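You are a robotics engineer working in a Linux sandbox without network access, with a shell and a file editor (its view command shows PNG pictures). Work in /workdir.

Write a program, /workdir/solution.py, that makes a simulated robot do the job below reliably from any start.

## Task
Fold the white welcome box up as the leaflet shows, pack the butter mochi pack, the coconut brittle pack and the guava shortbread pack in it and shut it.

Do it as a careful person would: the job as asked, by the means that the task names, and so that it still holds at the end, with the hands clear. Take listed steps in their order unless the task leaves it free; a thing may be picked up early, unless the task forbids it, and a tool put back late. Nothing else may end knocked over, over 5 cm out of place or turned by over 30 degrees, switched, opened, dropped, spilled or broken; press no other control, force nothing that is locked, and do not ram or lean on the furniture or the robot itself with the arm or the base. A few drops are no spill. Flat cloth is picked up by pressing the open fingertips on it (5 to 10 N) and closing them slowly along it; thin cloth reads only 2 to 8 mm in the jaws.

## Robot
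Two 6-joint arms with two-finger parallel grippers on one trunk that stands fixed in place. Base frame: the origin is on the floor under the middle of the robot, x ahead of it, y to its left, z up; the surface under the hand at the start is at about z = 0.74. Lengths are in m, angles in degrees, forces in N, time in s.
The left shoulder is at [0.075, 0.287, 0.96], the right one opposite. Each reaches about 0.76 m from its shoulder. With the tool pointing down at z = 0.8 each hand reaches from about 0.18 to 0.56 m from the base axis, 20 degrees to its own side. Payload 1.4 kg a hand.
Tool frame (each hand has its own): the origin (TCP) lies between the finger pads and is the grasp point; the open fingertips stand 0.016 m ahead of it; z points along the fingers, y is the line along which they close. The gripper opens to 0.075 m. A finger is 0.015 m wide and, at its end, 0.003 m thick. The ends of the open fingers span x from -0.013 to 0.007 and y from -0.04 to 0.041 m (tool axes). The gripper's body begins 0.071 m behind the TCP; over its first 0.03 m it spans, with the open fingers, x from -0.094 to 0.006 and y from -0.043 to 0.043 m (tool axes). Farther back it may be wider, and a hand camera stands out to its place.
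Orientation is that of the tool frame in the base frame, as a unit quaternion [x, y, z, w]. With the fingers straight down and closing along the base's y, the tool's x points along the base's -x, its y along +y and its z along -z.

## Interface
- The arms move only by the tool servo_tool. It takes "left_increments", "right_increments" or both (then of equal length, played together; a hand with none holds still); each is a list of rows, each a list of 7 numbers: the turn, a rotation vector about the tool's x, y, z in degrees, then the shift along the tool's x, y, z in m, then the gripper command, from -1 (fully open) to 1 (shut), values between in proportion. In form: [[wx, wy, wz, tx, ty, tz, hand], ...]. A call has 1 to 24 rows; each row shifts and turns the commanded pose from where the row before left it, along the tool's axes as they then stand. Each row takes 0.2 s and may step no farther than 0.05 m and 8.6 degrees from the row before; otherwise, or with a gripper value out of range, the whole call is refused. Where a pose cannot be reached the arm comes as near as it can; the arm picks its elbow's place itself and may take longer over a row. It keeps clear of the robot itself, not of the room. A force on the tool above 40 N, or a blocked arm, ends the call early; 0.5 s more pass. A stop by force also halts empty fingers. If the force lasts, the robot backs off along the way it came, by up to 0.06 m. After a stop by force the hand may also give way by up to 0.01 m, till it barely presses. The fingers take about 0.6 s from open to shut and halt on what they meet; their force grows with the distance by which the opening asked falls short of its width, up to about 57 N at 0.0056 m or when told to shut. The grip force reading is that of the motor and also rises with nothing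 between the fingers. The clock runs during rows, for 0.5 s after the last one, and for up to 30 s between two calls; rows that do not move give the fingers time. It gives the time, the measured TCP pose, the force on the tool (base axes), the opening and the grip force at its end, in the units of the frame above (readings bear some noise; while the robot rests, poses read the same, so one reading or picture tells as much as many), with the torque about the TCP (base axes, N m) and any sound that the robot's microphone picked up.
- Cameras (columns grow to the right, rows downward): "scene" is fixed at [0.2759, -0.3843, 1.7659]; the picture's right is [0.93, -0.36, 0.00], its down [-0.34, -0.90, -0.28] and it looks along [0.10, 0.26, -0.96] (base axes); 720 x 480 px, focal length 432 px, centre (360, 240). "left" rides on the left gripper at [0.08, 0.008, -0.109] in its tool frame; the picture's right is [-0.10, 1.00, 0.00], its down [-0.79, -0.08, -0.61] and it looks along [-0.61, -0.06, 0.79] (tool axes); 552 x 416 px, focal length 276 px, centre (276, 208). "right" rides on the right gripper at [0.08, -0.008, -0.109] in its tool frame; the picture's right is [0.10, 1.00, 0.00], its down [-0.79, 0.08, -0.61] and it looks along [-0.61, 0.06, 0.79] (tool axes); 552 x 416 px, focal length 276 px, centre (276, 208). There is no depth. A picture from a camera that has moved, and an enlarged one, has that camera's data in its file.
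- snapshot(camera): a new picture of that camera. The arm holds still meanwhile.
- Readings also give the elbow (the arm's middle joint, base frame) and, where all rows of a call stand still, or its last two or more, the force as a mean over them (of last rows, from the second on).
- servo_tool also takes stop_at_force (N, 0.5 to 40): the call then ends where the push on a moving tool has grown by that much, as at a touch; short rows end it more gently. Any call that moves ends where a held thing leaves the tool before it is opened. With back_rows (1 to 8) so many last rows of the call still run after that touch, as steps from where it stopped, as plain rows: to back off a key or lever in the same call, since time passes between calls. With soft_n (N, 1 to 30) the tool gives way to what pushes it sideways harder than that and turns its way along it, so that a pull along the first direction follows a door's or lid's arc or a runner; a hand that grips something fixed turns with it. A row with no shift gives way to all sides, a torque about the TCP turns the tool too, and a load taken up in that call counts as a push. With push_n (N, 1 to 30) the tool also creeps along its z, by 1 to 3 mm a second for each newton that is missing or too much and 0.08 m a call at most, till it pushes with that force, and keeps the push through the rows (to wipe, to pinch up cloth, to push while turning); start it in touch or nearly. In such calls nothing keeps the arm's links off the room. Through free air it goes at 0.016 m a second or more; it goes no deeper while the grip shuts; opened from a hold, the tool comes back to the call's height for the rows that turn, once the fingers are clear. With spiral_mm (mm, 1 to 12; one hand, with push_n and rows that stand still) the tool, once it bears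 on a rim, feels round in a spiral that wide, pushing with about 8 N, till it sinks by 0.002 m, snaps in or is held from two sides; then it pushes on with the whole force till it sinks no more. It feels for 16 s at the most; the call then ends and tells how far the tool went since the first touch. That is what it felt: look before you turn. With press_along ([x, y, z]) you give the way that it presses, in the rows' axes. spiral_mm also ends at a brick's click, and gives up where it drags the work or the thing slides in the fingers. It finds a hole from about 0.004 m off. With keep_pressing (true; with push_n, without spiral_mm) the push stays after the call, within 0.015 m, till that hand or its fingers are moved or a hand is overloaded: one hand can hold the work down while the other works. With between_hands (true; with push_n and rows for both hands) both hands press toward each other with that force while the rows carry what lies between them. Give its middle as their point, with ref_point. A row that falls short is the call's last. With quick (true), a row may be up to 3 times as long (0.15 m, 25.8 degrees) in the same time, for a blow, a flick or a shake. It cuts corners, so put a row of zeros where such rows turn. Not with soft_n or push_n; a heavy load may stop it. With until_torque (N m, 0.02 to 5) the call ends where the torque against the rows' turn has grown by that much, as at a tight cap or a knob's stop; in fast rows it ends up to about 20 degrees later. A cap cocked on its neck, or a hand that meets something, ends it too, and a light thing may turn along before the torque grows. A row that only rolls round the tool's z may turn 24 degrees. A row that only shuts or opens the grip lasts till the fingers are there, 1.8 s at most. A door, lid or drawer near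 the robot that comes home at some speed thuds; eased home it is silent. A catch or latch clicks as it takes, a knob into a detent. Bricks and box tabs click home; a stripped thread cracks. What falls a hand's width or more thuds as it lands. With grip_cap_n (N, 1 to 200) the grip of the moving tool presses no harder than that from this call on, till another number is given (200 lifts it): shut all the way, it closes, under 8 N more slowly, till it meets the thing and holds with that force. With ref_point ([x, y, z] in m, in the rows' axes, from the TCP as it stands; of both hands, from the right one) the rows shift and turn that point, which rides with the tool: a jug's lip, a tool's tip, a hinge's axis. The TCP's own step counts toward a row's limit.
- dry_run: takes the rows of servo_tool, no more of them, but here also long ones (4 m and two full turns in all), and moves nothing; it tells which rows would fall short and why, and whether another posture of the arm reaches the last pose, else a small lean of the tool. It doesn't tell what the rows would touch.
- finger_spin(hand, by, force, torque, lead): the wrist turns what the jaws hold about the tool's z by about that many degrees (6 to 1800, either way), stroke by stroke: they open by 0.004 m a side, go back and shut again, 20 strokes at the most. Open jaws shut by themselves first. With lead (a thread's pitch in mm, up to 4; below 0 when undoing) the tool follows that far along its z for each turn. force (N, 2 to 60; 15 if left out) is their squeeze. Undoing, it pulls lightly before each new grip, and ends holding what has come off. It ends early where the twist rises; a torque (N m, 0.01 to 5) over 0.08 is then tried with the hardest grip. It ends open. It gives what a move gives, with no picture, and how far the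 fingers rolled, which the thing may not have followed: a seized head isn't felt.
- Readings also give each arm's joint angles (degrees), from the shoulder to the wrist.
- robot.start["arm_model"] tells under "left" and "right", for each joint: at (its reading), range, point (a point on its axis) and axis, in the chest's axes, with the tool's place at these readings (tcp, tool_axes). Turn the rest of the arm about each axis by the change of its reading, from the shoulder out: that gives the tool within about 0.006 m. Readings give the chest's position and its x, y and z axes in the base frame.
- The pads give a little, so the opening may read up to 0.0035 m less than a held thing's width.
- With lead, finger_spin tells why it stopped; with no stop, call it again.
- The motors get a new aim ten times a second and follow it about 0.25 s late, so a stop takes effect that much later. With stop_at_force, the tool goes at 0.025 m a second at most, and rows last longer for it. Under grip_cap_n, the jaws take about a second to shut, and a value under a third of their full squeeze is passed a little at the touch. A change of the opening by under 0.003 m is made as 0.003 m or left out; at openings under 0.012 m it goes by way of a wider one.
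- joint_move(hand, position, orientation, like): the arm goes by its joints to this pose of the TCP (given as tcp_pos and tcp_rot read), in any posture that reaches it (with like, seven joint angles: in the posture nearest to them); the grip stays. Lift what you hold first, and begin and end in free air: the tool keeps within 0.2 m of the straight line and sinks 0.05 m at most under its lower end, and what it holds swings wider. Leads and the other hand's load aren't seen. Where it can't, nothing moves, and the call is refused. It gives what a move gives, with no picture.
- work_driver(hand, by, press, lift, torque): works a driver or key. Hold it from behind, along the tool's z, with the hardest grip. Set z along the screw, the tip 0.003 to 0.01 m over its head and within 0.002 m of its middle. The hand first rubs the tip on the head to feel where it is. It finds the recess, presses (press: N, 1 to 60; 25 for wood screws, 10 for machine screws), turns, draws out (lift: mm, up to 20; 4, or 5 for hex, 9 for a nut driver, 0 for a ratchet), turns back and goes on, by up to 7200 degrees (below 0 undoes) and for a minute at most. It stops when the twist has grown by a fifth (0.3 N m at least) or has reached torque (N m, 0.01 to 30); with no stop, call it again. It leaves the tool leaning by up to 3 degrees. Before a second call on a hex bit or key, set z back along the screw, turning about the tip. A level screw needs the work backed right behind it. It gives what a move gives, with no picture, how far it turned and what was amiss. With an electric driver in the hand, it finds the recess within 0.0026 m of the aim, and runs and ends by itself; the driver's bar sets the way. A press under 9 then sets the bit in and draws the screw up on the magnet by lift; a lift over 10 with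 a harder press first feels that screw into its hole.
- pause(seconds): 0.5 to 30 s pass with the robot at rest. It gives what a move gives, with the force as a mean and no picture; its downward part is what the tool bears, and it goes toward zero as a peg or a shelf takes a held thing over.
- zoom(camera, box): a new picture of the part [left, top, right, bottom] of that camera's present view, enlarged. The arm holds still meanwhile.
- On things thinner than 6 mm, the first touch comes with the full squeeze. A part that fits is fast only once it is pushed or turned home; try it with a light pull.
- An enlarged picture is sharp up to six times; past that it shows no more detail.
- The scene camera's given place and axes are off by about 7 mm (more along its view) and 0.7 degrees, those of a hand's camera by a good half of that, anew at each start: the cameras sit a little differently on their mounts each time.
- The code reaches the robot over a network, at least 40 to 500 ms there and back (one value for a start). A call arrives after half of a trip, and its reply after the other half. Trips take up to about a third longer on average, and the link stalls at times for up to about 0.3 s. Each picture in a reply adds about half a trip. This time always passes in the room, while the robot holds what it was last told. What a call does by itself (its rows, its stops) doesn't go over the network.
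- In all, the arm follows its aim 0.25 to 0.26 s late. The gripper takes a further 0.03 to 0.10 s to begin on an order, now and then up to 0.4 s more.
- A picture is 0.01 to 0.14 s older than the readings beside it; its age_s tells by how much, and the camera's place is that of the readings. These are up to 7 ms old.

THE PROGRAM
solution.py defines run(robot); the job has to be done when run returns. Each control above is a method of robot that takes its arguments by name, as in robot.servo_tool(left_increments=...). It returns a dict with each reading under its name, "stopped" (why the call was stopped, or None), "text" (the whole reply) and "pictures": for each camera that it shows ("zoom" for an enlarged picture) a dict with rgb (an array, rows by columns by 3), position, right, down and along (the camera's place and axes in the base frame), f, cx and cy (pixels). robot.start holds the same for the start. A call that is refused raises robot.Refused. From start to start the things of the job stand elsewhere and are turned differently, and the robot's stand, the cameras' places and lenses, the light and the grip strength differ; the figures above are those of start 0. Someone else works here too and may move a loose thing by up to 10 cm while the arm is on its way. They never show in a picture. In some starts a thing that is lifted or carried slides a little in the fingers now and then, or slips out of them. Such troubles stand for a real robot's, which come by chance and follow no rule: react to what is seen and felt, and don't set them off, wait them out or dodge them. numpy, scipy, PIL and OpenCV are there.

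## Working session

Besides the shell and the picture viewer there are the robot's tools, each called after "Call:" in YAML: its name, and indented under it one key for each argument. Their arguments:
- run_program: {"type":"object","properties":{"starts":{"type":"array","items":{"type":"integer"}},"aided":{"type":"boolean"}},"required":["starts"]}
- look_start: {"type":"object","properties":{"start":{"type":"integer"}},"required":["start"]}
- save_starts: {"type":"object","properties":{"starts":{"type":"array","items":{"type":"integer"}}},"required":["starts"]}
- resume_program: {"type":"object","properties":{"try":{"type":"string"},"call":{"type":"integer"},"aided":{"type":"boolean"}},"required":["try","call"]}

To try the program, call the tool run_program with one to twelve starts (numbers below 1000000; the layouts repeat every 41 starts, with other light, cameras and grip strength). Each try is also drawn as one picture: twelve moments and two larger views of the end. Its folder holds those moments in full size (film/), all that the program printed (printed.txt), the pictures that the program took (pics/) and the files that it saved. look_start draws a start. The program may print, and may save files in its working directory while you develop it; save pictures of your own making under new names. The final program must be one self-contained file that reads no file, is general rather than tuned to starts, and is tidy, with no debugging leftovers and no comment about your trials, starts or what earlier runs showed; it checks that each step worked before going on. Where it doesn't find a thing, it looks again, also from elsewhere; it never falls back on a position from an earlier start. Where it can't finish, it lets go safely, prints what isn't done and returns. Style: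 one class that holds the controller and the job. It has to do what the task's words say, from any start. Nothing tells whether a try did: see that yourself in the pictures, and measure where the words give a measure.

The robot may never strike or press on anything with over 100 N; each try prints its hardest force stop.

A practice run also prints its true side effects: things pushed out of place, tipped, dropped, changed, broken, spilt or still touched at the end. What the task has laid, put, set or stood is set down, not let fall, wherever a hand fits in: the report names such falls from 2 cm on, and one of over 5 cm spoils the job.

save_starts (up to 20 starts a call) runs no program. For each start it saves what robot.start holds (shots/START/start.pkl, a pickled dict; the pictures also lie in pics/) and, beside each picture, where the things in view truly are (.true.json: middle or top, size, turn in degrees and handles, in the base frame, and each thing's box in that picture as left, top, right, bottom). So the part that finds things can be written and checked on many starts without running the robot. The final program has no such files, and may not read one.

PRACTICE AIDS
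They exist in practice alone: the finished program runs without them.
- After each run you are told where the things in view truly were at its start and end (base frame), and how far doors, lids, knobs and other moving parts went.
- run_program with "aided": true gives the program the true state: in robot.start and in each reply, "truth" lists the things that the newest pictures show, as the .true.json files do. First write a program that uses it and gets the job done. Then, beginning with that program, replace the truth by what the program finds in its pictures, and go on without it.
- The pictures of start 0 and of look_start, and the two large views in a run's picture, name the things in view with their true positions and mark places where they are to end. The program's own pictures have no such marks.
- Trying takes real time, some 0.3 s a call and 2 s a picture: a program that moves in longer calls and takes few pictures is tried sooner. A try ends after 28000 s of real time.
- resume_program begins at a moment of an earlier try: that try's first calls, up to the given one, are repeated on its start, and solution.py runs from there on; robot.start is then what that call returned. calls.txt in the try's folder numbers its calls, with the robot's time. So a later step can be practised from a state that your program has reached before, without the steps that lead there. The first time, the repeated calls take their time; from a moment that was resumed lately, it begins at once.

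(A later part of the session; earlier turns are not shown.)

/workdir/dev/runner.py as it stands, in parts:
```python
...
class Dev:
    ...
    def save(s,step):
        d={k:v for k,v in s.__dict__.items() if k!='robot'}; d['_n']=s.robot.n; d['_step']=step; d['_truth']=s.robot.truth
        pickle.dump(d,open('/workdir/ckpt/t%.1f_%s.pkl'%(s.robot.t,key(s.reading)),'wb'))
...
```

```bash
cd /workdir/runs; for s in 1 13 16 17; do echo "--- $s"; sed -n '/== fold_flap/,$p' 093_start$s/log.txt | grep  "right lid wing" | sed 's/.*right lid wing/rlw/' | cut -c1-330 | head -3; done
```

```text
--- 1
rlw (0, -1) ease 4.4 up 1.1; -3:0/w52/F6 -3:0/w52/F23 -3:0/w52/F24 -3:0/w42/F25 -3:1/w38/F24 -3:1/w38/F25 -2:2/w38/F23 99:4/w25/F14<3,1,1>  Lr83(-9,-7,-0); Lr84(-9,-5,-0); M rlw=4+0;
rlw (0, -1) ease 4.4 up 1.5; -3:4/w52/F2 -3:4/w52/F25 -3:4/w52/F24 -3:4/w43/F24 -3:5/w38/F24 -3:5/w38/F26 -2:6/w38/F25 99:6/w28/F14<3,-1,0>  Lr85(-9,-6,0); Lr83(-10,-4,0); M rlw=6-0;
rlw (0, 1) ease 4.4 up 1.3; -3:6/w52/F4 -3:6/w52/F24 -3:6/w52/F26 -3:6/w41/F24 -3:7/w41/F26 -2:8/w41/F27 99:7/w28/F15<2,2,2>  Lr84(-10,-5,-0); Lr84(-10,-4,-0); M rlw=7+1;
--- 13
rlw (0, 1) ease 4.4 up 0.5; -3:0/w52/F6 -3:0/w52/F26 -3:0/w52/F25 -3:0/w44/F24 -3:0/w38/F26 -3:1/w38/F27 -2:2/w38/F25 99:5/w26/F14  Lr82(-6,1,1); Lr83(-6,4,1); M rlw=5+1;
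rlw (0, 1) ease 4.4 up 1.5; -3:5/w52/F3 -3:5/w52/F25 -3:5/w52/F25 -3:5/w43/F25 -3:5/w38/F25 -3:6/w38/F27 -2:6/w38/F26 99:38/w36/F17  Lr84(-6,1,0); Lr83(-6,3,0); M rlw=18-2;
rlw (0, 1) ease 4.4 up -0.7; 0:18/w75/F6 0:18/w75/F24 0:18/w75/F23 0:18/w66/F23 0:19/w64/F25 0:20/w64/F26 99:68/w42/F20  Lr84(-6,2,1); Lr83(-6,3,1); M rlw=36-2;
--- 16
rlw (0, 1) ease 4.4 up 1.6; -3:0/w51/F12 -3:0/w51/F25 -3:0/w51/F25 -3:0/w42/F21 -3:1/w38/F25 -3:1/w38/F27 -2:2/w38/F26 99:7/w26/F14  Lr80(-0,-11,-2); Lr79(1,-11,-2); M rlw=7+1;
rlw (0, 1) ease 4.4 up 2.0; -3:7/w51/F10 -3:7/w51/F26 -3:7/w51/F26 -3:7/w44/F25 -3:7/w38/F25 -3:8/w38/F26 -2:9/w38/F24 99:44/w36/F16  Lr81(-0,-11,-1); Lr77(1,-12,-2); M rlw=22-2;
rlw (0, 1) ease 4.4 up 0.8; 0:22/w75/F15 0:22/w75/F20 0:22/w75/F24 0:22/w66/F23 0:22/w63/F25 0:23/w63/F26 99:92/w39/F19  Lr80(-0,-11,-1); Lr77(0,-10,-1); M rlw=51-1;
--- 17
rlw (0, 1) ease 4.4 up 1.2; -3:0/w52/F11 -3:0/w52/F26 -3:0/w52/F25 -3:0/w47/F26 -3:1/w45/F26 -3:1/w45/F24 -2:2/w45/F24 99:36/w36/F15 <1,2,2> Lr81(-1,2,1); Lr77(-0,2,1); M rlw=16+0;
rlw (0, 1) ease 4.4 up -1.2; 0:16/w75/F19 0:16/w75/F23 0:16/w75/F24 0:16/w67/F23 0:17/w67/F26 99:61/w43/F18<3,2,2>  Lr81(-1,2,1); Lr77(-1,2,1); M rlw=35-1;
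rlw (0, 1) ease 4.4 up -1.2; 0:35/w75/F22 0:35/w75/F24 0:35/w75/F23 0:35/w65/F20 0:37/w64/F26 0:38/w63/F25 99:132/w23/F21  Lr78(-1,2,1); Lr78(-0,2,1); M rlw=75-1;
```

```bash
cd /workdir/runs/093_start7; ls | head -8; ls pics | wc -l; ls pics | tail -5; sed -n 1290,1330p calls.txt | cut -c1-170; cat /workdir/dev/t_look.py; sed -n 1,60p /workdir/dev/eyes.py
```

```text
calls.txt
film
film.png
log.txt
look0049.pkl
look0074.pkl
look0077.pkl
look0080.pkl
470
971_left.png
986_left.json
986_left.png
988_left.json
988_left.png
1290 2149.0 s snapshot
1291 2149.4 s snapshot
1292 2152.5 s servo_tool
1293 2152.8 s snapshot
1294 2153.2 s snapshot
1295 2156.7 s servo_tool
1296 2156.9 s snapshot
1297 2159.2 s servo_tool
1298 2160.3 s servo_tool
1299 2161.5 s servo_tool
1300 2162.7 s servo_tool
1301 2163.9 s servo_tool
1302 2164.9 s servo_tool
1303 2165.9 s servo_tool
1304 2166.9 s servo_tool
1305 2167.9 s servo_tool
1306 2169.3 s servo_tool
1307 2170.3 s servo_tool
1308 2171.3 s servo_tool
1309 2173.1 s servo_tool
1310 2174.3 s servo_tool
1311 2175.5 s servo_tool
1312 2176.6 s servo_tool
1313 2178.3 s servo_tool
1314 2179.6 s servo_tool
1315 2180.8 s servo_tool
1316 2182.0 s servo_tool
1317 2184.6 s servo_tool
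1318 2189.4 s pause
1319 2192.4 s servo_tool
1320 2194.4 s servo_tool
1321 2197.6 s servo_tool
1322 2197.8 s snapshot
1323 2198.3 s snapshot
1324 2201.4 s servo_tool
1325 2201.7 s snapshot
1326 2202.2 s snapshot
1327 2205.4 s servo_tool
1328 2205.7 s snapshot
1329 2207.8 s servo_tool
1330 2209.0 s servo_tool
import sys,glob; sys.path.insert(0,'/workdir/dev')
from dbg import *
fs=sorted(glob.glob('/workdir/runs/%s*/look*.pkl'%sys.argv[1])); print([f[-8:-4] for f in fs]); ims=[]
for k in sys.argv[2:]:
    d=loadlook([f for f in fs if int(f[-8:-4])==int(k)][0]); sh=d['true'].copy(); sh[:3]=d['found'][:3]
    sh,seen,_=refine(d['view'],sh,np.r_[10,10,4,[.01]*14])
    ims.append(show(seen,sh,'%s %s'%(k,' '.join('%.0f'%a for a in sh[3:] if abs(a)>3))))
sheet(ims,3 if len(ims)>4 else 2)
"""Fold the welcome box, pack the three packs in it and shut it."""
import itertools

import cv2
import numpy as np
from scipy.optimize import least_squares
from scipy.spatial.transform import Rotation

HANDS = ("left", "right")
UP = np.array([0.0, 0.0, 1.0])
MM = 0.001
TABLE = 0.74
CARD = 3.0                       # thickness of the card, mm
TIP = 0.016                      # the fingertips stand this far ahead of the TCP
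JOINTS = [0, 1, 3, 4, 5, 6]      # the readings that belong to real joints
STIFFNESS = np.array([350.0, 400.0, 300.0, 20.0, 22.0, 20.0])   # N m per radian

# Creases of the blank in its own frame (mm; y from the front wall to the lid):
# parent panel, a point on the crease, direction to the free edge, depth of the panel.
CREASES = {
    "right side": ("base", (86.5, 0), (1, 0), 47.5),
    "left side": ("base", (-86.5, 0), (-1, 0), 47.5),
    "right front ear": ("right side", (110, -88.3), (0, -1), 60),
    "left front ear": ("left side", (-110, -88.3), (0, -1), 60),
    "right back ear": ("right side", (110, 88.3), (0, 1), 55),
    "left back ear": ("left side", (-110, 88.3), (0, 1), 55),
    "front wall": ("base", (0, -91.5), (0, -1), 48.2),
    "wall top": ("front wall", (0, -139.7), (0, -1), 6.7),
    "inner wall": ("wall top", (0, -146.4), (0, -1), 46),
    "back wall": ("base", (0, 91.5), (0, 1), 48.1),
    "lid": ("back wall", (0, 139.6), (0, 1), 172.7),
    "right lid wing": ("lid", (82.2, 225), (1, 0), 39.4),
    "left lid wing": ("lid", (-82.2, 225), (-1, 0), 39.4),
    "lid flap": ("lid", (0, 312.3), (0, 1), 39.4),
}
PANELS = ["base", *CREASES]

# Corners of the panels and of the slots on the blank's right half; the left half mirrors them.
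CORNERS = {
    "base": [(86.5, -91.5), (86.5, 91.5)],
    "side": [(86.5, -88.3), (134, -88.3), (134, 88.3), (86.5, 88.3)],
    "front ear": [(89.5, -88.3), (89.5, -148.2), (122, -148.2), (131.8, -128.5), (131.8, -88.3)],
    "back ear": [(89.5, 88.3), (131.8, 88.3), (131.8, 123.5), (122, 143.2), (89.5, 143.2)],
    "front wall": [(86.5, -139.7), (86.5, -91.5)],
    "wall top": [(83.7, -146.4), (83.7, -139.7)],
    "inner wall": [(30.5, -192.5), (30.5, -195.5), (64.5, -195.5), (64.5, -192.5), (80.7, -192.5), (83.7, -146.4)],
    "back wall": [(86.5, 91.5), (86.5, 139.6)],
    "lid": [(82.2, 139.6), (82.2, 312.3)],
    "lid wing": [(82.2, 145.5), (90.5, 148), (99.5, 155.2), (109.5, 167.7), (121.6, 190), (121.6, 290), (82.2, 305)],
    "lid flap": [(77, 312.3), (65.7, 351.8)],
    "slot": [(28.8, -87.7), (28.8, -82.7), (65.8, -82.7), (65.8, -87.7)],
}

# The packs: size (mm), tint (logarithm of red and of blue over green) and the share of that tint which still counts.
PACKS = {
    "butter mochi pack": ((44, 115, 22), (0.15, -0.66), 0.5),
    "coconut brittle pack": ((40, 115, 18), (-0.45, 0.05), 0.3),
    "guava shortbread pack": ((42, 115, 20), (0.43, 0.15), 0.5),
}
```

```bash
cd /workdir/runs; for s in 4 12 19 1 13 16 17; do echo "--- $s"; grep "== fold_wings" 093_start$s/log.txt; sed -n '/== fold_wings/,$p' 093_start$s/log.txt | sed 1d | tr '\n' ' ' | cut -c1-1300; echo; done
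```

```text
--- 4
== fold_wings [1142] t1621 [0.434, -0.119] 178.0  fw=89 iw=86 lbe=79 lfe=90 llw=95 ls=90 lf=65 rbe=84 rfe=90 rlw=97 rs=90 wt=93
 Ll77(0,9,1);   lean 30;  Lr81(1,9,2);3,-2,65 d5 F-4; 9,2,65 d9 F-4<-2,2,-2>; 19,16,65 d7 F0<2,1,0>; 21,37,65 d3 F1; 23,54,65 d3 F-0; 27,66,65 d5 F-0<1,2,1>; 30,58,65 d16 F-3<1,-10,2>; 25,57,65 d3 F-0<-13,-36,4>;  Lr85(1,8,1) l=23-23; Pg(458,-196,4)e(25,10,0) Pc(454,-145,4)e(24,10,1) Pb(450,-99,5)e(26,11,1) Lr82(1,8,0); Lr86(2,8,0); M bw=6+2 l=23-1;6,23,65 d4 F-2; 6,23,65 d2 F-2; 13,31,65 d1 F-2; 17,41,65 d3 F-0; 19,53,65 d2 F0; 21,68,65 d1 F-0; 23,80,65 d1 F-2; 29,83,65 d2 F2<-1,12,-1>; 30,82,65 d4 F2<-2,29,0>; 38,84,65 d2 F7; 37,95,65 d4 F5; 31,106,65 d1 F3; 30,114,65 d2 F6;  Ll58(31,-12,1) rbe=136-51 lbe=136-54 l=114-48 rlw=135-37 llw=135-41;29,115,65 d3 F-0; 24,120,65 d3 F4; 22,128,65 d5 F7<4,-10,0>;  [1200] t1708 [0.425, -0.128] -177.0  bw=22 fw=89 iw=86 lbe=143 lfe=90 llw=146 ls=90 l=128 lf=65 rbe=166 rfe=90 rlw=113 rs=90 wt=93 22,128,65 d3 F2; 22,128,65 d2 F2; 22,128,65 d3 F-2; 22,128,65 d1 F-2;  [1205] t1714 [0.425, -0.128] -177.0  bw=22 fw=89 iw=88 lbe=143 lfe=90 llw=146 ls=90 l=128 lf=65 rbe=166 rfe=90 rlw=113 rs=90 wt=92 23,128,71 d9 F10<4,-15,0>; 23,128,77 d12 F16<1,-3,0>; 22,128,83 d14 F22<2,-6,-1>; 22,129,88 d16 F27; 23,129,95 d21 F30;  >>1214 stopped in row 2 (left hand): the force on the tool passed its limit at 40 N  23,128,79 d36 F16;  >>1215 stopped in row 5 (l

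--- 12
== fold_wings [1126] t1621 [0.434, -0.135] 178.0  fw=89 iw=86 lbe=79 lfe=90 llw=95 ls=90 lf=64 rbe=82 rfe=90 rlw=96 rs=90 wt=93
 Ll74(1,14,3);   lean 30;  Lr82(2,14,3);3,-2,64 d6 F-4; 7,-1,64 d12 F-2<1,3,0>; 18,13,64 d8 F1<2,4,0>; 20,37,64 d7 F1; 21,52,64 d6 F0; 24,67,64 d8 F0; 27,59,64 d18 F-1<3,-6,2>; 23,59,64 d5 F-1<-15,-38,4>;  Lr83(3,16,3) l=23-23; Pg(447,-208,6)e(15,17,2) Pb(437,-109,8)e(9,18,4) Pc(442,-158,6)e(10,17,3) Lr82(4,15,3); Lr87(4,16,3); M bw=5+3 l=23-3;5,23,64 d4 F-2; 5,23,64 d1 F-3; 10,32,64 d2 F-2; 15,41,64 d1 F0; 18,54,64 d3 F-2; 19,68,64 d3 F-1; 20,82,64 d2 F-1; 24,86,64 d1 F-0<-1,19,0>; 30,84,64 d4 F0<-2,19,-1>; 37,86,64 d7 F6; 31,101,64 d4 F3; 27,111,64 d2 F4; 26,117,64 d4 F5;  Ll70(6,-24,3) rbe=157-74 lbe=140-60 l=117-51 rlw=114-17 llw=132-37;26,118,64 d1 F-2; 23,121,64 d4 F2; 23,128,64 d4 F10<2,-12,0>;  [1184] t1708 [0.423, -0.147] -178.0  bw=23 fw=89 iw=86 lbe=143 lfe=90 llw=147 ls=90 l=128 lf=64 rbe=167 rfe=90 rlw=110 rs=90 wt=93 23,128,64 d1 F1; 23,128,64 d1 F3; 23,128,64 d4 F-2; 23,128,64 d1 F-1;  [1189] t1714 [0.423, -0.147] -178.0  bw=23 fw=89 iw=87 lbe=143 lfe=90 llw=147 ls=89 l=128 lf=64 rbe=167 rfe=90 rlw=110 rs=90 wt=93 24,127,70 d9 F8<4,-15,0>; 24,128,73 d11 F17<0,-2,0>; 23,128,78 d14 F22<1,-5,-1>; 23,128,80 d16 F26; 24,128,80 d21 F30;  >>1198 stopped in row 2 (left hand): the force on the tool passed its limit at 41 N  24,128,75 d42 F16;  >>1199 stopped in row 5 (left 

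--- 19
== fold_wings [1155] t1698 [0.435, -0.033] 177.0  fw=89 iw=86 lbe=83 lfe=90 llw=95 ls=90 lf=68 rbe=81 rfe=90 rlw=95 rs=90 wt=93
 Ll69(-2,14,3) iw=86-7;   lean 25;  Lr83(-3,17,3) iw=86-7;3,-2,68 d5 F-4; 9,1,68 d11 F-1<-1,1,-2>; 23,13,68 d7 F-0<1,3,1>; 48,11,68 d5 F-1<2,1,0>; 66,8,68 d4 F-1;  >>1178 right : row 2 (row 2: joint 4 at its end ; short by 0.009 m and 1.0 degrees) 71,8,68 d22 F-1; 54,20,68 d6 F4; 32,20,68 d6 F3; <0,-2,0> Lr83(-1,18,2) iw=88-9; Pb(450,32,177)e(2,18,1) Pc(452,-23,176)e(7,16,0) Pg(455,-75,178)e(15,14,2) Lr84(1,15,2) iw=88-8; Lr84(1,16,2) iw=88-9; M bw=26+2 l=5-3;26,5,68 d4 F-1; 26,5,68 d2 F-2; 34,8,68 d2 F-3; 45,10,68 d2 F-1; 55,12,68 d2 F-2; 65,14,68 d3 F-1; 76,16,68 d4 F-0; 87,16,68 d1 F2; 90,28,68 d1 F2; 90,39,68 d3 F1; 90,49,68 d3 F4; 90,57,68 d2 F3<-1,-2,0>; 90,64,68 d2 F3;  Ll71(-2,20,3) rbe=90-7 lbe=90-8 iw=88-9;90,65,68 d2 F-1; 90,65,68 d1 F1; 90,68,68 d3 F2;  [1213] t1783 [0.436, -0.033] 176.0  bw=90 fw=89 iw=88 lbe=90 lfe=90 llw=95 ls=89 l=68 lf=68 rbe=90 rfe=90 rlw=95 rs=89 wt=91 90,68,68 d3 F3; 90,68,68 d1 F2; 90,68,68 d1 F2; 90,68,68 d1 F2;  [1218] t1789 [0.436, -0.032] 176.0  bw=90 fw=89 iw=88 lbe=90 lfe=90 llw=95 ls=89 l=68 lf=68 rbe=90 rfe=90 rlw=95 rs=89 wt=91 90,70,68 d0 F0;  >>1221 stopped in row 2 (left hand): the held thing left the tool 85,74,79 d5 F6<1,-2,0>;  >>1223 stopped in row 1 (left hand): the held thing left the tool 85,73,87 d8 F10<-1,-3,0>; 85,73,86 

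--- 1
== fold_wings [1178] t1836 [0.461, -0.07] -173.0  fw=89 iw=86 lbe=83 lfe=90 llw=98 ls=90 lf=64 rbe=83 rfe=90 rlw=96 rs=90 wt=93
 Ll80(-8,-5,-0);   lean 30; <0,-2,0> Lr87(-10,-4,0);3,-1,64 d6 F-3; 3,1,64 d10 F-3<-1,1,-2>; 3,9,64 d4 F-2<2,2,1>; 3,4,64 d4 F-1; 3,3,64 d2 F-1; 3,2,64 d3 F-0; 3,16,64 d5 F2; 3,12,64 d3 F3;  Lr86(-9,-0,-0); Pg(476,-121,5)e(6,1,0) Pc(464,-72,2)e(0,2,-1) Pb(456,-25,5)e(-5,1,0) Lr87(-7,-1,-0); Lr88(-7,-1,-0); M bw=33-1 l=1+1;33,1,64 d3 F-2; 33,1,64 d2 F-2; 33,2,64 d2 F-2; 33,4,64 d1 F-1; 33,6,64 d1 F-1; 33,7,64 d1 F1; 33,8,64 d1 F1; 33,12,64 d2 F-1; 33,28,64 d1 F2<0,-2,0>; 90,38,64 d2 F3; 90,48,64 d3 F3; 90,56,64 d2 F3; 90,63,64 d2 F4;  Ll70(-8,-1,-0);90,64,64 d1 F-2; 90,64,64 d1 F4; 90,69,64 d2 F3;  [1236] t1929 [0.462, -0.071] -174.0  bw=90 fw=89 iw=86 lbe=90 lfe=90 llw=98 ls=90 l=69 lf=64 rbe=90 rfe=90 rlw=96 rs=90 wt=93 90,69,64 d2 F2; 90,69,64 d2 F3; 90,69,64 d3 F-2; 90,70,64 d0 F-2;  [1241] t1936 [0.462, -0.071] -174.0  bw=90 fw=89 iw=86 lbe=90 lfe=90 llw=98 ls=90 l=70 lf=64 rbe=90 rfe=90 rlw=96 rs=90 wt=93 88,74,65 d1 F-0; 86,78,90 d1 F2; 86,80,108 d1 F0; 86,81,111 d3 F2; 86,84,99 d3 F1; 87,89,90 d7 F1; 88,94,86 d2 F-1;  [1251] t1948 [0.462, -0.072] -174.0  bw=88 fw=89 iw=86 lbe=89 lfe=90 llw=98 ls=90 l=94 lf=86 rbe=89 rfe=90 rlw=96 rs=90 wt=93  Lr83(-9,-1,-0); Lr85(-9,-3,-0); Lr87(-7,-5,-0); M bw=88+2 l=94-2; [1267] t1994 [0.462, -0.071] -174.0  bw=88 fw=89 iw=86 lbe=89 lfe=

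--- 13
== fold_wings [1147] t1726 [0.442, -0.122] 179.0  fw=89 iw=86 lbe=81 lfe=90 llw=95 ls=90 lf=68 rbe=82 rfe=90 rlw=96 rs=90 wt=93
 Ll77(-7,3,0);   lean 30;  Lr84(-8,3,1);5,-1,68 d4 F-2; 13,6,68 d6 F-2; 26,14,68 d4 F-0; 54,6,68 d4 F-1<1,3,-1>; 68,5,68 d1 F-2; 84,3,68 d1 F-1; 60,13,68 d5 F2; 41,8,68 d3 F1;  Lr81(-4,4,1); Pc(443,-121,177)e(-3,5,0) Pb(444,-69,178)e(-4,7,0) Pg(438,-169,179)e(-5,5,1) Lr83(-3,4,1);<0,-2,0> Lr89(-3,4,1); M bw=32-0 l=-0+0;32,-0,68 d3 F-1; 32,-0,68 d1 F-2; 42,1,68 d2 F-1; 53,2,68 d1 F-2; 63,4,68 d1 F1; 73,6,68 d2 F-1; 83,7,68 d2 F-1; 90,12,68 d2 F0; 90,28,68 d1 F2; 90,38,68 d2 F3; 90,48,68 d1 F3; 90,56,68 d1 F4; 90,64,68 d1 F3;  Ll70(-5,2,1);90,64,68 d1 F-1; 90,64,68 d2 F2; 90,68,68 d1 F2;  [1205] t1813 [0.443, -0.121] 178.0  bw=90 fw=89 iw=87 lbe=90 lfe=90 llw=95 ls=89 l=68 lf=68 rbe=90 rfe=90 rlw=96 rs=89 wt=92 90,68,68 d2 F2; 90,68,68 d2 F2; 90,68,68 d3 F-1; 90,69,68 d1 F-2;  [1210] t1820 [0.443, -0.121] 178.0  bw=90 fw=89 iw=87 lbe=90 lfe=90 llw=95 ls=89 l=69 lf=68 rbe=90 rfe=90 rlw=96 rs=89 wt=92 88,72,71 d0 F1; 86,77,94 d1 F1; 86,78,113 d1 F2; 86,79,117 d5 F1; 86,83,106 d3 F2; 88,89,90 d5 F-1; 88,91,89 d2 F-1;  [1220] t1831 [0.443, -0.122] 178.0  bw=88 fw=89 iw=87 lbe=89 lfe=90 llw=94 ls=90 l=91 lf=89 rbe=89 rfe=90 rlw=96 rs=90 wt=92  Lr89(-4,3,0); Lr90(-3,2,0); Lr86(-3,3,1); M bw=87+3 l=92-2; [1237] t1874 [0.443, -0.122] 178.0  bw=87 fw=89 iw=87 lbe=89 lfe=90 llw=94 ls=90 l=92

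--- 16
== fold_wings [1095] t2015 [0.438, -0.09] -177.0  fw=89 iw=86 lbe=83 lfe=90 llw=97 ls=90 lf=66 rbe=85 rfe=90 rlw=98 rs=90 wt=94
 Ll64(-3,-12,-1);   lean 30;  Lr82(-2,-12,-1);6,-0,66 d4 F-3<0,-2,0>; 14,7,66 d6 F-3; 35,9,66 d1 F-0<0,3,0>; 54,7,66 d3 F0; 68,6,66 d1 F0; 82,5,66 d2 F0; 59,13,66 d4 F2; 42,8,66 d3 F1;  Lr65(1,-13,-2); Pb(443,-51,0)e(1,-8,-2) Pc(445,-99,1)e(1,-6,-1) Pg(448,-149,2)e(0,-6,0) Lr64(2,-14,-2); Lr65(2,-9,-2) fw=89+8; M bw=32+0 l=-1+1;32,-1,66 d4 F-1; 32,-1,66 d1 F-2; 44,0,66 d3 F-2; 53,2,66 d1 F0; 64,4,66 d1 F-2; 73,6,66 d1 F-1; 83,7,66 d1 F1; 90,12,66 d2 F2; 90,28,66 d2 F3; 90,38,66 d1 F3; 90,49,66 d1 F3; 90,56,66 d1 F2; 90,65,66 d1 F3;  Ll57(1,-9,-1) fw=89+10;90,66,66 d1 F0; 90,66,66 d1 F-0; 90,68,66 d3 F3;  [1153] t2123 [0.438, -0.089] -177.0  bw=90 fw=89 iw=86 lbe=90 lfe=90 llw=97 ls=90 l=68 lf=66 rbe=90 rfe=90 rlw=97 rs=90 wt=93 90,68,66 d3 F3; 90,68,66 d2 F2; 90,68,66 d3 F-3; 90,68,66 d2 F-2;  [1158] t2131 [0.438, -0.089] -177.0  bw=90 fw=89 iw=86 lbe=90 lfe=90 llw=97 ls=90 l=68 lf=66 rbe=90 rfe=90 rlw=97 rs=90 wt=93 90,71,66 d1 F-1; 84,70,85 d15 F6<0,-2,0>;  >>1163 stopped in row 1 (left hand): the held thing left the tool 84,67,91 d17 F9; 83,64,96 d29 F16; 90,83,95 d15 F1; 87,88,90 d6 F2; 87,90,89 d5 F-2;  [1168] t2148 [0.438, -0.089] -177.0  bw=87 fw=89 iw=86 lbe=89 lfe=90 llw=97 ls=90 l=90 lf=89 rbe=89 rfe=90 rlw=96 rs=90 wt=93  Lr79(-1,-10,-2) fw=89+8; Lr78(-0,-11,-2) fw=89+

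--- 17
== fold_wings [1405] t2519 [0.443, -0.079] -177.0  fw=89 iw=87 lbe=84 lfe=90 llw=98 ls=90 lf=64 rbe=82 rfe=90 rlw=98 rs=90 wt=92
 Ll66(-1,1,1);   lean 25; <1,-2,0> Lr87(-2,2,1);3,-3,64 d6 F-4; 5,-3,64 d13 F-3<-2,2,-1>; 15,4,64 d14 F0<2,5,-1>; 47,1,64 d5 F-1<3,1,1>; 67,-1,64 d2 F-3; 83,-2,64 d3 F-2; 55,17,64 d9 F4<-1,-3,0>; 27,30,64 d9 F2<-1,-3,2>;  Lr69(-1,1,1) l=9-8; Pb(452,-27,4)e(7,6,0) Pg(453,-131,4)e(3,4,1) Pc(460,-77,2)e(13,6,0) Lr64(0,1,0) fw=89+7; Lr85(-0,5,0); M bw=30-2 l=9+3;30,9,64 d4 F-2; 30,9,64 d1 F-0; 40,10,64 d3 F-0; 49,12,64 d2 F-0; 58,15,64 d3 F-0; 67,16,64 d2 F0; 76,18,64 d3 F2; 85,21,64 d2 F-0; 90,28,64 d2 F2; 90,39,64 d2 F1; 90,49,64 d3 F3; 90,56,64 d2 F4; 90,64,64 d1 F3;  Ll59(-5,7,0);90,65,64 d1 F-1; 90,65,64 d2 F1; 90,69,64 d2 F3;  [1463] t2627 [0.445, -0.079] -176.0  bw=90 fw=89 iw=87 lbe=90 lfe=90 llw=98 ls=90 l=69 lf=64 rbe=90 rfe=90 rlw=96 rs=89 wt=92 90,69,64 d1 F2; 90,69,64 d3 F2; 90,69,64 d4 F-2; 90,69,64 d2 F-3;  [1468] t2635 [0.445, -0.078] -176.0  bw=90 fw=89 iw=87 lbe=90 lfe=90 llw=98 ls=90 l=69 lf=64 rbe=90 rfe=90 rlw=96 rs=89 wt=92 90,72,64 d2 F-0;  >>1471 stopped in row 2 (left hand): the held thing left the tool 85,72,75 d9 F6; 84,69,88 d16 F11; 84,70,87 d26 F19<0,-2,0>; 86,79,83 d37 F24<0,-6,0>; 86,77,73 d39 F28<2,-5,-1>; 86,78,81 d49 F28;  [1478] t2651 [0.448, -0.09] -177.0 tilt 15 bw=86 fw=89 iw=87 lbe=89 lfe=90 llw=96 ls=90 l=78 lf=81 rbe=89 rfe=90 rlw=95 rs=90 wt
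```

View /workdir/runs/093_start12/film.png

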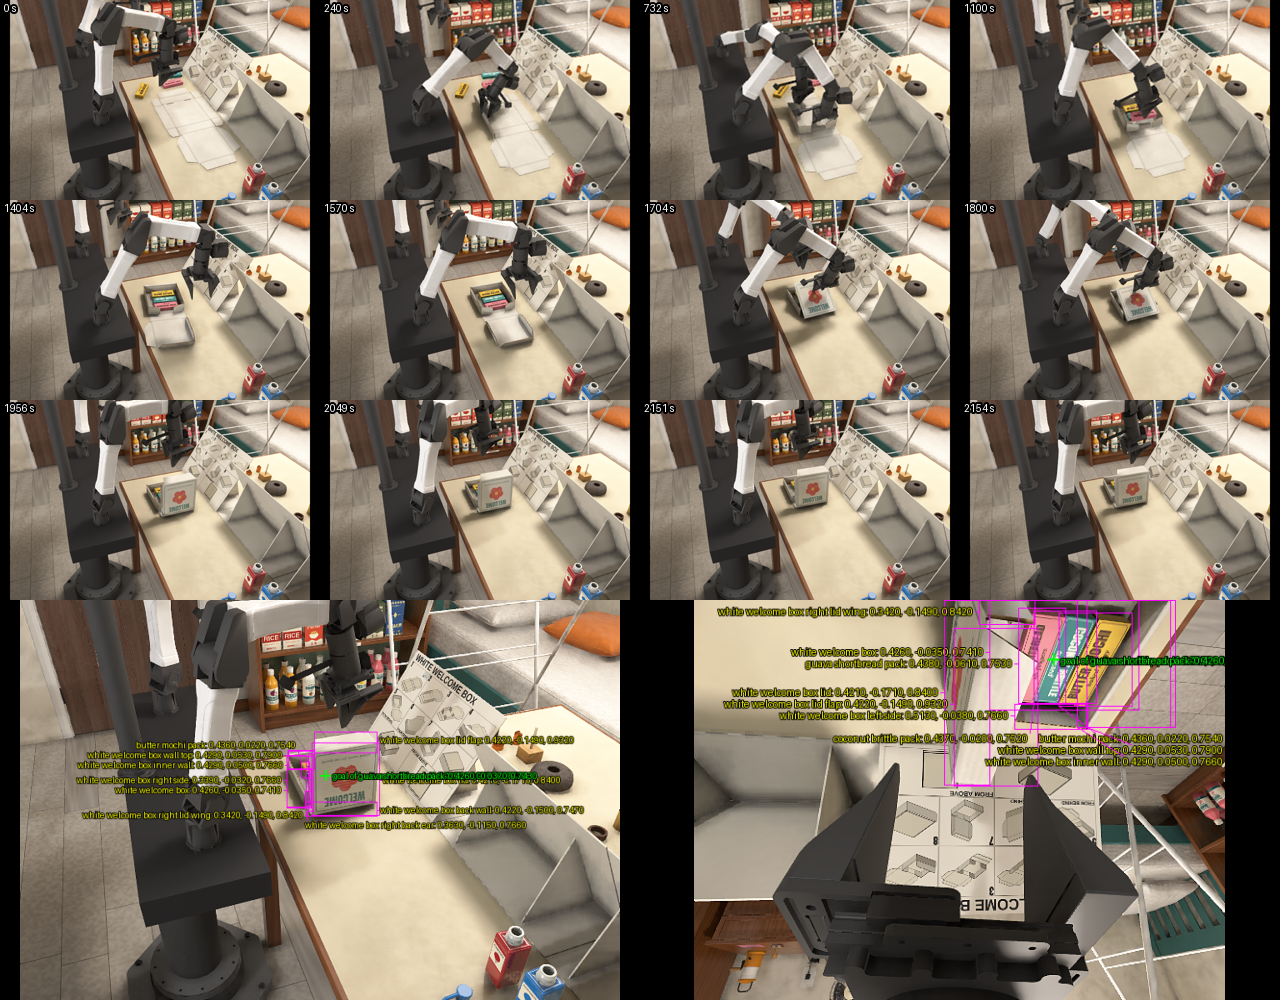

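```bash
cd /workdir/runs; for s in 4 12 16; do echo "--- $s"; sed -n '/== square_sides/,/== fold_ears/p' 093_start$s/log.txt | sed 's/ L[lr][0-9]*([^)]*)[^;]*;//g' | cut -c1-330; done; echo; for s in 1 4 7 8 10 12 13 14 15 16 17 19; do grep -h "== fold_ears\|== roll_front\|== fold_wings" 093_start$s/log.txt | grep -o "[lr]be=[0-9]*" | tr '\n' ' '; echo; done
```

```text
--- 4
== square_sides [453] t656 [0.393, -0.239] 179.0  lbe=-44 lfe=-44 ls=96 rbe=-42 rfe=-42 rs=94
-26,94 d1 F2; -9,94 d1 F1; 10,94 d1 F1; 37,93 d2 F0; 65,91 d2 F1; 85,91 d3 F-1; 116,91 d1 F0; 141,90 d0 F-1; 160,89 d2 F-3; 160,89 d1 F0;  M rbe=84+2;
-31,96 d5 F-2<0,-2,0>; -10,96 d2 F-2; 16,96 d1 F-2; 22,96 d12 F-3; 34,97 d19 F-1; 53,93 d25 F8; 74,92 d24 F13; 78,92 d31 F26; 150,93 d9 F2; 152,88 d10 F1;  M lbe=80+0;
0:89/w0/F24 -20,88 d1 F-1; -4,88 d1 F-1; 15,88 d2 F2; 42,88 d0 F1; 61,88 d2 F1; 86,89 d2 F1; 109,89 d1 F-1; 132,88 d1 F1; 153,88 d1 F2; 153,88 d1 F0;  M rfe=81+1;
-28,85 d2 F-3; -7,85 d1 F-3; 17,88 d1 F-4; 38,90 d1 F-4; 58,90 d3 F-1; 87,90 d4 F1; 111,90 d2 F2; 136,90 d2 F2; 161,86 d2 F3; 160,86 d1 F2;  M lfe=84-0;

== fold_ears [556] t784 [0.392, -0.239] 179.0  lbe=80 lfe=84 ls=86 rbe=84 rfe=81 rs=88
--- 12
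== square_sides [444] t645 [0.381, -0.257] 177.0  lbe=-44 lfe=-44 ls=95 rbe=-37 rfe=-37 rs=93
-25,93 d4 F3; -3,92 d2 F2; 13,92 d3 F1; 42,91 d3 F1; 65,91 d1 F-0; 92,91 d2 F0; 116,91 d1 F-2; 142,89 d1 F-2; 156,88 d2 F-3; 158,87 d0 F-2;  M rbe=82+2;
-30,95 d3 F-2; -8,95 d1 F-1; 14,95 d2 F-2; 26,94 d9 F-0; 48,93 d11 F-1; 72,92 d12 F6; 107,92 d1 F2; 133,93 d14 F1; 151,88 d7 F1; 151,83 d3 F3;  M lbe=79-1;
0:87/w0/F22 -10,80 d4 F-2; 1,82 d1 F-0; 22,83 d1 F2; 47,84 d2 F0; 68,88 d2 F1; 85,88 d3 F1; 111,88 d1 F1; 133,88 d2 F2; 153,88 d2 F2; 153,88 d2 F-0;  M rfe=81+1;
 >>523 stopped in row 15 (left hand): the arm was blocked (hand on something outside)
 >>525 stopped in row 7 (left hand): the force on the tool passed its limit at 40 N 
 >>527 stopped in row 8 (left hand): the force on the tool passed its limit at 40 N 
 >>529 stopped in row 3 (left hand): the force on the tool passed its limit at 40 N 
 >>531 left : row 2 (row 2: the arm is stretched; short by 0.008 m and 1.0 degrees)
 >>531 stopped in row 2 (left hand): the force on the tool passed its limit at 40 N 
 >>533 left : row 1 (row 1: the arm is stretched; short by 0.007 m and 1.0 degrees)
 >>533 stopped in row 2 (left hand): the force on the tool passed its limit at 40 N 
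-35,82 d5 F-4<-3,2,0>; -35,82 d8 F-3; -16,80 d25 F4; 38,92 d10 F-3; 59,92 d5 F2; 96,92 d4 F2; 124,92 d3 F2; 148,90 d3 F2; 166,82 d2 F2; 167,82 d2 F3;  M lfe=87+3;

== fold_ears [555] t788 [0.378, -0.255] 177.0  lbe=79 lfe=87 ls=82 rbe=82 rfe=81 rs=87
--- 16
== square_sides [397] t746 [0.406, -0.215] -179.0  lbe=-44 lfe=-44 ls=96 rbe=-43 rfe=-43 rs=95
-24,95 d3 F2; -9,95 d1 F1; 9,95 d1 F1; 37,93 d1 F1; 60,90 d2 F1; 86,91 d1 F2; 112,91 d1 F1; 138,91 d1 F-3; 157,89 d1 F-2; 158,89 d0 F-2;  M rbe=85+1;
-30,96 d5 F-1; -9,96 d1 F-3; 14,96 d2 F-2; 23,95 d10 F-1<-1,-2,-1>; 40,93 d15 F0; 66,92 d15 F12; 101,92 d5 F6; 139,93 d11 F3; 154,90 d9 F3; 153,83 d4 F2;  M lbe=83+1;
0:88/w0/F24 -21,87 d3 F-1; -7,87 d2 F-2; 13,87 d3 F1; 39,87 d1 F2; 60,88 d2 F-1; 84,88 d1 F2; 103,89 d1 F0; 130,88 d4 F2; 153,88 d1 F-2; 152,88 d2 F1;  M rfe=83+1;
-16,80 d8 F-2; -8,82 d7 F-2; 16,87 d1 F-3; 35,88 d2 F-2; 55,88 d2 F-3; 83,88 d3 F2; 106,88 d1 F4; 133,88 d2 F2; 158,88 d2 F3; 158,88 d2 F2;  M lfe=85+1;

== fold_ears [498] t912 [0.404, -0.215] -180.0  lbe=83 lfe=85 ls=88 rbe=85 rfe=83 rs=87

lbe=84 rbe=83 lbe=84 rbe=83 lbe=83 rbe=83 
lbe=80 rbe=84 lbe=79 rbe=84 lbe=79 rbe=84 
lbe=84 rbe=84 lbe=84 rbe=83 
lbe=82 rbe=85 lbe=82 rbe=85 
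lbe=84 rbe=87 
lbe=79 rbe=82 lbe=79 rbe=82 lbe=79 rbe=82 
lbe=82 rbe=83 lbe=82 rbe=82 lbe=81 rbe=82 
lbe=82 rbe=81 lbe=82 rbe=80 
lbe=85 rbe=83 lbe=85 rbe=82 
lbe=83 rbe=85 lbe=83 rbe=85 lbe=83 rbe=85 
lbe=84 rbe=83 lbe=84 rbe=83 lbe=84 rbe=82 
lbe=83 rbe=83 lbe=83 rbe=83 lbe=83 rbe=81 
```

```bash
cd /workdir/runs; sed -n '/== reach_under/,$p' 093_start10/log.txt | cut -c1-2600 | head -c 7000
```

```text
== reach_under [696] t1296 [0.396, -0.083] 178.0  fw=36 lbe=84 lfe=86 ls=85 rbe=87 rfe=85 rs=89
 Lr86(8,7,1);0:89/w0/F21  Ll73(8,6,1);48,2,2,88,85,86,86 d3 F-2; 60,4,3,88,85,87,86 d2 F-2; 73,4,3,88,85,88,87 d2 F1; 89,4,3,88,85,90,90 d2 F2; 91,21,12,88,85,90,91 d3 F3; 91,52,12,88,85,93,94 d3 F6; 91,70,12,88,86,94,96 d4 F6; 89,80,10,89,88,90,96 d8 F5; 86,94,18,90,90,89,90 d9 F6; 88,97,36,90,90,90,90 d9 F6; 88,97,50,90,90,90,90 d9 F4; 89,97,57,90,90,90,90 d8 F5; 0:90,71,109,90,90,90,90/w9/F6 100:90,70,108,90,90,90,90/w16/F1 101:90,70,110,90,90,90,90/w9/F-0<-1,2,0> 0:90,70,110,90,90,90,90/w9/F-1 0:90,70,110,90,90,90,90/w9/F3 1:90,70,110,90,90,90,90/w9/F6 2:90,70,110,90,90,90,90/w9/F10 2:90,70,110,90,90,90,90/w9/F14 2:90,70,110,90,90,90,90/w9/F15 3:90,70,110,90,90,90,90/w9/F18 3:90,70,110,90,90,90,90/w9/F20 4:90,71,110,90,90,90,90/w9/F24 5:90,71,109,90,90,90,90/w9/F28 100:90,70,109,90,90,90,90/w16/F3 101:90,70,110,90,90,90,90/w9/F-1 0:90,70,110,90,90,90,90/w9/F4 0:90,70,110,90,90,90,90/w9/F7 1:90,70,110,90,90,90,90/w9/F10 1:90,70,110,90,90,90,90/w9/F13 2:90,70,110,90,90,90,90/w9/F16 2:90,70,110,90,90,90,90/w9/F18 3:90,70,110,90,90,90,90/w9/F20 3:90,71,110,90,90,90,90/w9/F24 4:90,71,109,90,90,90,90/w9/F26 100:90,70,108,90,90,90,90/w16/F2 101:90,70,110,90,90,90,90/w9/F-0 0:90,70,110,90,90,90,90/w9/F2 0:90,70,110,90,90,90,90/w9/F6 1:90,70,110,90,90,90,90/w9/F9 1:90,70,110,90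,90,90,90/w9/F12 2:90,70,110,90,90,90,90/w9/F14 2:90,70,110,90,90,90,90/w9/F18 3:90,71,110,90,90,90,90/w9/F22 3:90,71,109,90,90,90,90/w9/F23 4:90,71,109,90,90,90,90/w9/F26 5:90,72,109,90,90,90,90/w9/F29  Lr58(9,-3,1) fw=52+37 wt=53+32 iw=65+27;14:53,47,76,90,90,89,89/w0/F18 22:54,42,81,90,90,94,94/w0/F27  Lr77(8,4,1);0:90/w0/F22  Ll76(8,4,1);52,50,65,90,90,88,88 d2 F1; 56,50,65,90,90,88,88 d2 F2; 77,50,65,90,90,89,89 d5 F2<-2,1,0>; 80,50,65,90,90,89,89 d1 F1; 69,55,65,90,90,89,89 d4 F3; 71,46,76,90,90,89,89 d10 F9; 78,25,101,92,92,93,94 d14 F19; 84,8,122,92,92,93,93 d17 F25; 88,58,102,92,92,90,90 d4 F3; 0:90,65,115,92,92,90,90/w9/F2 100:90,64,108,92,92,90,90/w16/F2 101:90,68,112,92,92,90,90/w9/F-7 0:90,68,112,92,92,90,90/w9/F-4 1:90,68,112,92,92,90,90/w9/F-2 1:90,67,112,92,92,90,90/w9/F2 1:90,67,112,92,92,90,90/w9/F6 2:90,67,112,92,92,90,90/w9/F8 3:90,67,112,92,92,90,90/w9/F11 3:90,68,112,92,92,90,90/w9/F13 3:90,68,112,92,92,90,90/w9/F17 4:90,68,112,92,92,90,90/w9/F20<0,2,0> 4:90,68,112,92,92,90,90/w9/F23 100:89,66,106,92,92,90,90/w16/F3 101:90,68,112,92,92,90,90/w9/F-6 0:90,68,112,92,92,90,90/w9/F-3 0:90,68,112,92,92,90,90/w9/F-0 1:90,68,112,92,92,90,90/w9/F3 1:90,68,112,92,92,90,90/w9/F7 2:90,68,112,92,92,90,90/w9/F9 2:90,68,112,92,92,90,90/w9/F13 3:90,68,112,92,92,90,90/w9/F14 3:90,6
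87,54,96,92,92,90,90 d8 F1<0,5,0>; 88,57,102,92,92,90,90 d3 F1; 0:90,62,117,92,92,90,90/w9/F2 100:90,62,110,92,92,90,90/w16/F3 101:90,65,115,92,92,90,90/w9/F-0 1:90,65,115,92,92,90,90/w9/F0 1:90,65,115,92,92,90,90/w9/F0 1:90,65,115,92,92,90,90/w9/F5 2:90,65,115,92,92,90,90/w9/F7 2:90,65,115,92,92,90,90/w9/F10 3:90,65,115,92,92,90,90/w9/F14 3:90,65,115,92,92,90,90/w9/F18 4:90,65,115,92,92,90,90/w9/F22 4:90,65,115,92,92,90,90/w9/F24 5:90,65,115,92,92,90,90/w9/F26 100:90,64,110,92,92,90,90/w16/F3 101:90,66,114,92,92,90,90/w9/F-0 0:90,66,114,92,92,90,90/w9/F-0 0:90,66,114,92,92,90,90/w9/F2<-1,2,0> 1:90,66,114,92,92,90,90/w9/F5 1:90,66,114,92,92,90,90/w9/F9 2:90,66,113,92,92,90,90/w9/F12 2:90,66,113,92,92,90,90/w9/F15 3:90,66,113,92,92,90,90/w9/F18 3:90,66,113,92,92,90,90/w9/F22 4:90,67,113,92,92,90,90/w9/F26 5:90,67,113,92,92,90,90/w9/F26 100:90,66,109,92,92,90,90/w16/F2 101:90,66,114,92,92,90,90/w9/F-3 0:90,66,114,92,92,90,90/w9/F0 1:90,66,114,92,92,90,90/w9/F4 1:90,66,114,92,92,90,90/w9/F8 2:90,66,114,92,92,90,90/w9/F10 2:90,66,114,92,92,90,90/w9/F13 3:90,66,114,92,92,90,90/w9/F16 3:90,66,113,92,92,90,90/w9/F21 4:90,66,113,92,92,90,90/w9/F24 5:90,66,113,92,92,90,90/w9/F27  Lr61(9,10,-1) fw=52+37 wt=35+49 iw=68+24;14:50,41,83,92,92,89,89/w0/F24 22:50,40,84,92,92,91,91/w0/F29  Lr86(8,7,0) wt=35+17 iw=68-12;0:92/w0/F25  Ll72(9,6,1) wt=35+17 iw=68-12;50,35,68,92,92,88,88 d1 F1; 51,35,68,92,92,88,88 d2 F2; 55,35,68,92,92,89,89 d16 F20; 69,32,68,92,92,89,89 d7 F2; 62,18,89,92,92,89,89 d1 F-1; 59,18,92,92,92,89,89 d4 F-0; 55,18,104,92,92,94,94 d5 F6; 59,18,104,92,92,112,113 d11 F20; 59,19,103,92,92,113,114 d15 F26; 0:59,20,102,92,92,113,114/w45/F26  >>1027 left : row 1 (row 1: the arm can't take that pose from this posture; short by 0.0 m and 3.0 degrees)
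100:59,20,102,92,92,113,114/w45/F0 101:59,20,102,92,92,108,109/w45/F30 100:59,20,102,92,92,104,106/w45/F1 101:59,21,101,92,92,104,105/w45/F29 100:59,21,101,92,92,102,105/w45/F1 101:59,21,101,92,92,102,105/w45/F29  >>1038 stopped in row 7 (right hand): the force on the tool passed its limit at 44 N 
<-32,236,2> Lr29(-80,-123,-15) fw=20+69 wt=27+58 iw=101-9 bw=13-13 l=12-12; Lr15(30,-205,-1) fw=21+69 wt=27+58 iw=101-9 bw=13-13 l=12-12; Lr31(-27,-142,0) fw=21+69 wt=26+59 iw=101-9 bw=13-13 l=12-12; Lr26(32,-183,1) fw=21+69 wt=26+59 iw=101-9 bw=13-13 l=12-11;FAIL the box is not to be made out
```

```bash
cd /workdir/runs; sed -n '/== roll_front/,$p' 093_start15/log.txt | cut -c1-1500; grep -o "P[bcg]([^)]*)e([^)]*)" 093_start15/log.txt | head; ls 093_start15/pics | sort -n | tail -24 | grep png
```

```text
== roll_front [648] t994 [0.397, -0.14] 178.0  fw=89 iw=86 lbe=85 lfe=90 ls=90 rbe=82 rfe=90 rs=90 wt=93
 Lr64(-2,1,1);<32,-4,2> Lr77(-2,1,-0); M rs=91+1; Pg(524,87,8)e(-4,3,0) Pc(484,181,177)e(-3,1,0) Pg(523,90,8)e(-5,6,0) Pc(483,184,177)e(-4,4,0) Pg(525,84,8)e(-3,0,0) Pg(524,83,8)e(-4,0,0) Pg(522,98,9)e(-6,14,0)FAIL the butter mochi pack is not to be seen
Pg(521,85,8)e(-4,3,0)
Pc(484,182,177)e(-3,2,0)
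Pg(519,88,9)e(-6,6,0)
Pc(483,184,177)e(-4,4,0)
Pg(521,82,8)e(-4,0,0)
Pg(521,81,9)e(-4,0,0)
Pb(289,136,31)e(-6,12,1)
Pg(518,96,9)e(-7,14,0)
Pg(524,87,8)e(-4,3,0)
Pc(484,181,177)e(-3,1,0)
591_right.png
607_left.png
608_scene.png
673_right.png
694_right.png
706_right.png
707_scene.png
710_left.png
712_left.png
714_left.png
716_left.png
719_zoom.png
```

```bash
cd /workdir/runs/093_start15/pics; python -c "
from PIL import Image
ims=[Image.open(f).convert('RGB').resize((480,360)) for f in ['710_left.png','712_left.png','714_left.png','716_left.png','719_zoom.png']]
s=Image.new('RGB',(1440,720))
for i,m in enumerate(ims): s.paste(m,(i%3*480,i//3*360))
s.save('/workdir/pics/t.png')"; sed -n '/^def find_pack/,$p' /workdir/dev/eyes.py
```

```text
def find_pack(view, name):
    """The place of a pack on the desk or in the box, and how well its outline fits the picture (0 to 1)."""
    (_, _, height), tint, least = PACKS[name]
    chroma = np.log(view["rgb"][..., ::2] / view["rgb"][..., 1:2])
    chroma -= np.median(chroma[view["light"] > np.percentile(view["light"], 70)], 0)
    along, across = np.moveaxis(chroma @ np.array([tint, (-tint[1], tint[0])]).T / np.dot(tint, tint), -1, 0)
    mask = ((along > least) & (np.abs(across) < 0.1 + 0.3 * along)).astype(np.uint8)
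    mask = cv2.morphologyEx(cv2.medianBlur(mask, 3), cv2.MORPH_CLOSE, np.ones((5, 5)))
    best = None, 0.0
    for contour in cv2.findContours(mask, cv2.RETR_EXTERNAL, cv2.CHAIN_APPROX_NONE)[0]:
        if len(contour) < 40:
            continue
        seen = cv2.fillConvexPoly(np.zeros_like(mask), cv2.convexHull(contour), 1)
        edge = cv2.findContours(seen, cv2.RETR_EXTERNAL, cv2.CHAIN_APPROX_NONE)[0][0][:, 0].astype(float)
        rays = np.c_[(edge - view["middle"]) / view["f"], np.ones(len(edge))] @ view["rot"].T
        ground = view["eye"] + rays * (TABLE / MM + 0.7 * height - view["eye"][2]) / np.minimum(rays[:, 2:], -0.05)
        middle, sides, yaw = cv2.minAreaRect(ground[:, :2].astype(np.float32))
        aslant = np.linalg.norm(middle - view["eye"][:2]) > 1.5 * (view["eye"][2] - TABLE / MM)
        if aslant or not (180 < middle[0] < 730 and -420 < middle[1] < 400 and 25 < min(sides) and 50 < max(sides) < 190):
            continue

        def gaps(place):
            """The coloured patch lies within the pack's outline, and fills it but for what is hidden or printed."""
            beyond = outside(pixels(view, pack_corners(name, place)), edge) + 0.4
            return np.r_[np.where(beyond > 0, 2, 0.7) * beyond, (place[:2] - middle) / 30]

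        place = least_squares(gaps, [*middle, yaw + 90 * (sides[1] > sides[0])], loss="cauchy", f_scale=2).x
        hull = cv2.convexHull(pixels(view, pack_corners(name, place)).astype(np.float32))
        fitted = cv2.fillConvexPoly(np.zeros_like(mask), hull.round().astype(np.int32), 1)
        share = np.sum(seen & fitted) / (max(cv2.contourArea(hull), fitted.sum()) + np.sum(seen > fitted))
        if share > best[1]:
            best = place, share
    return best
```

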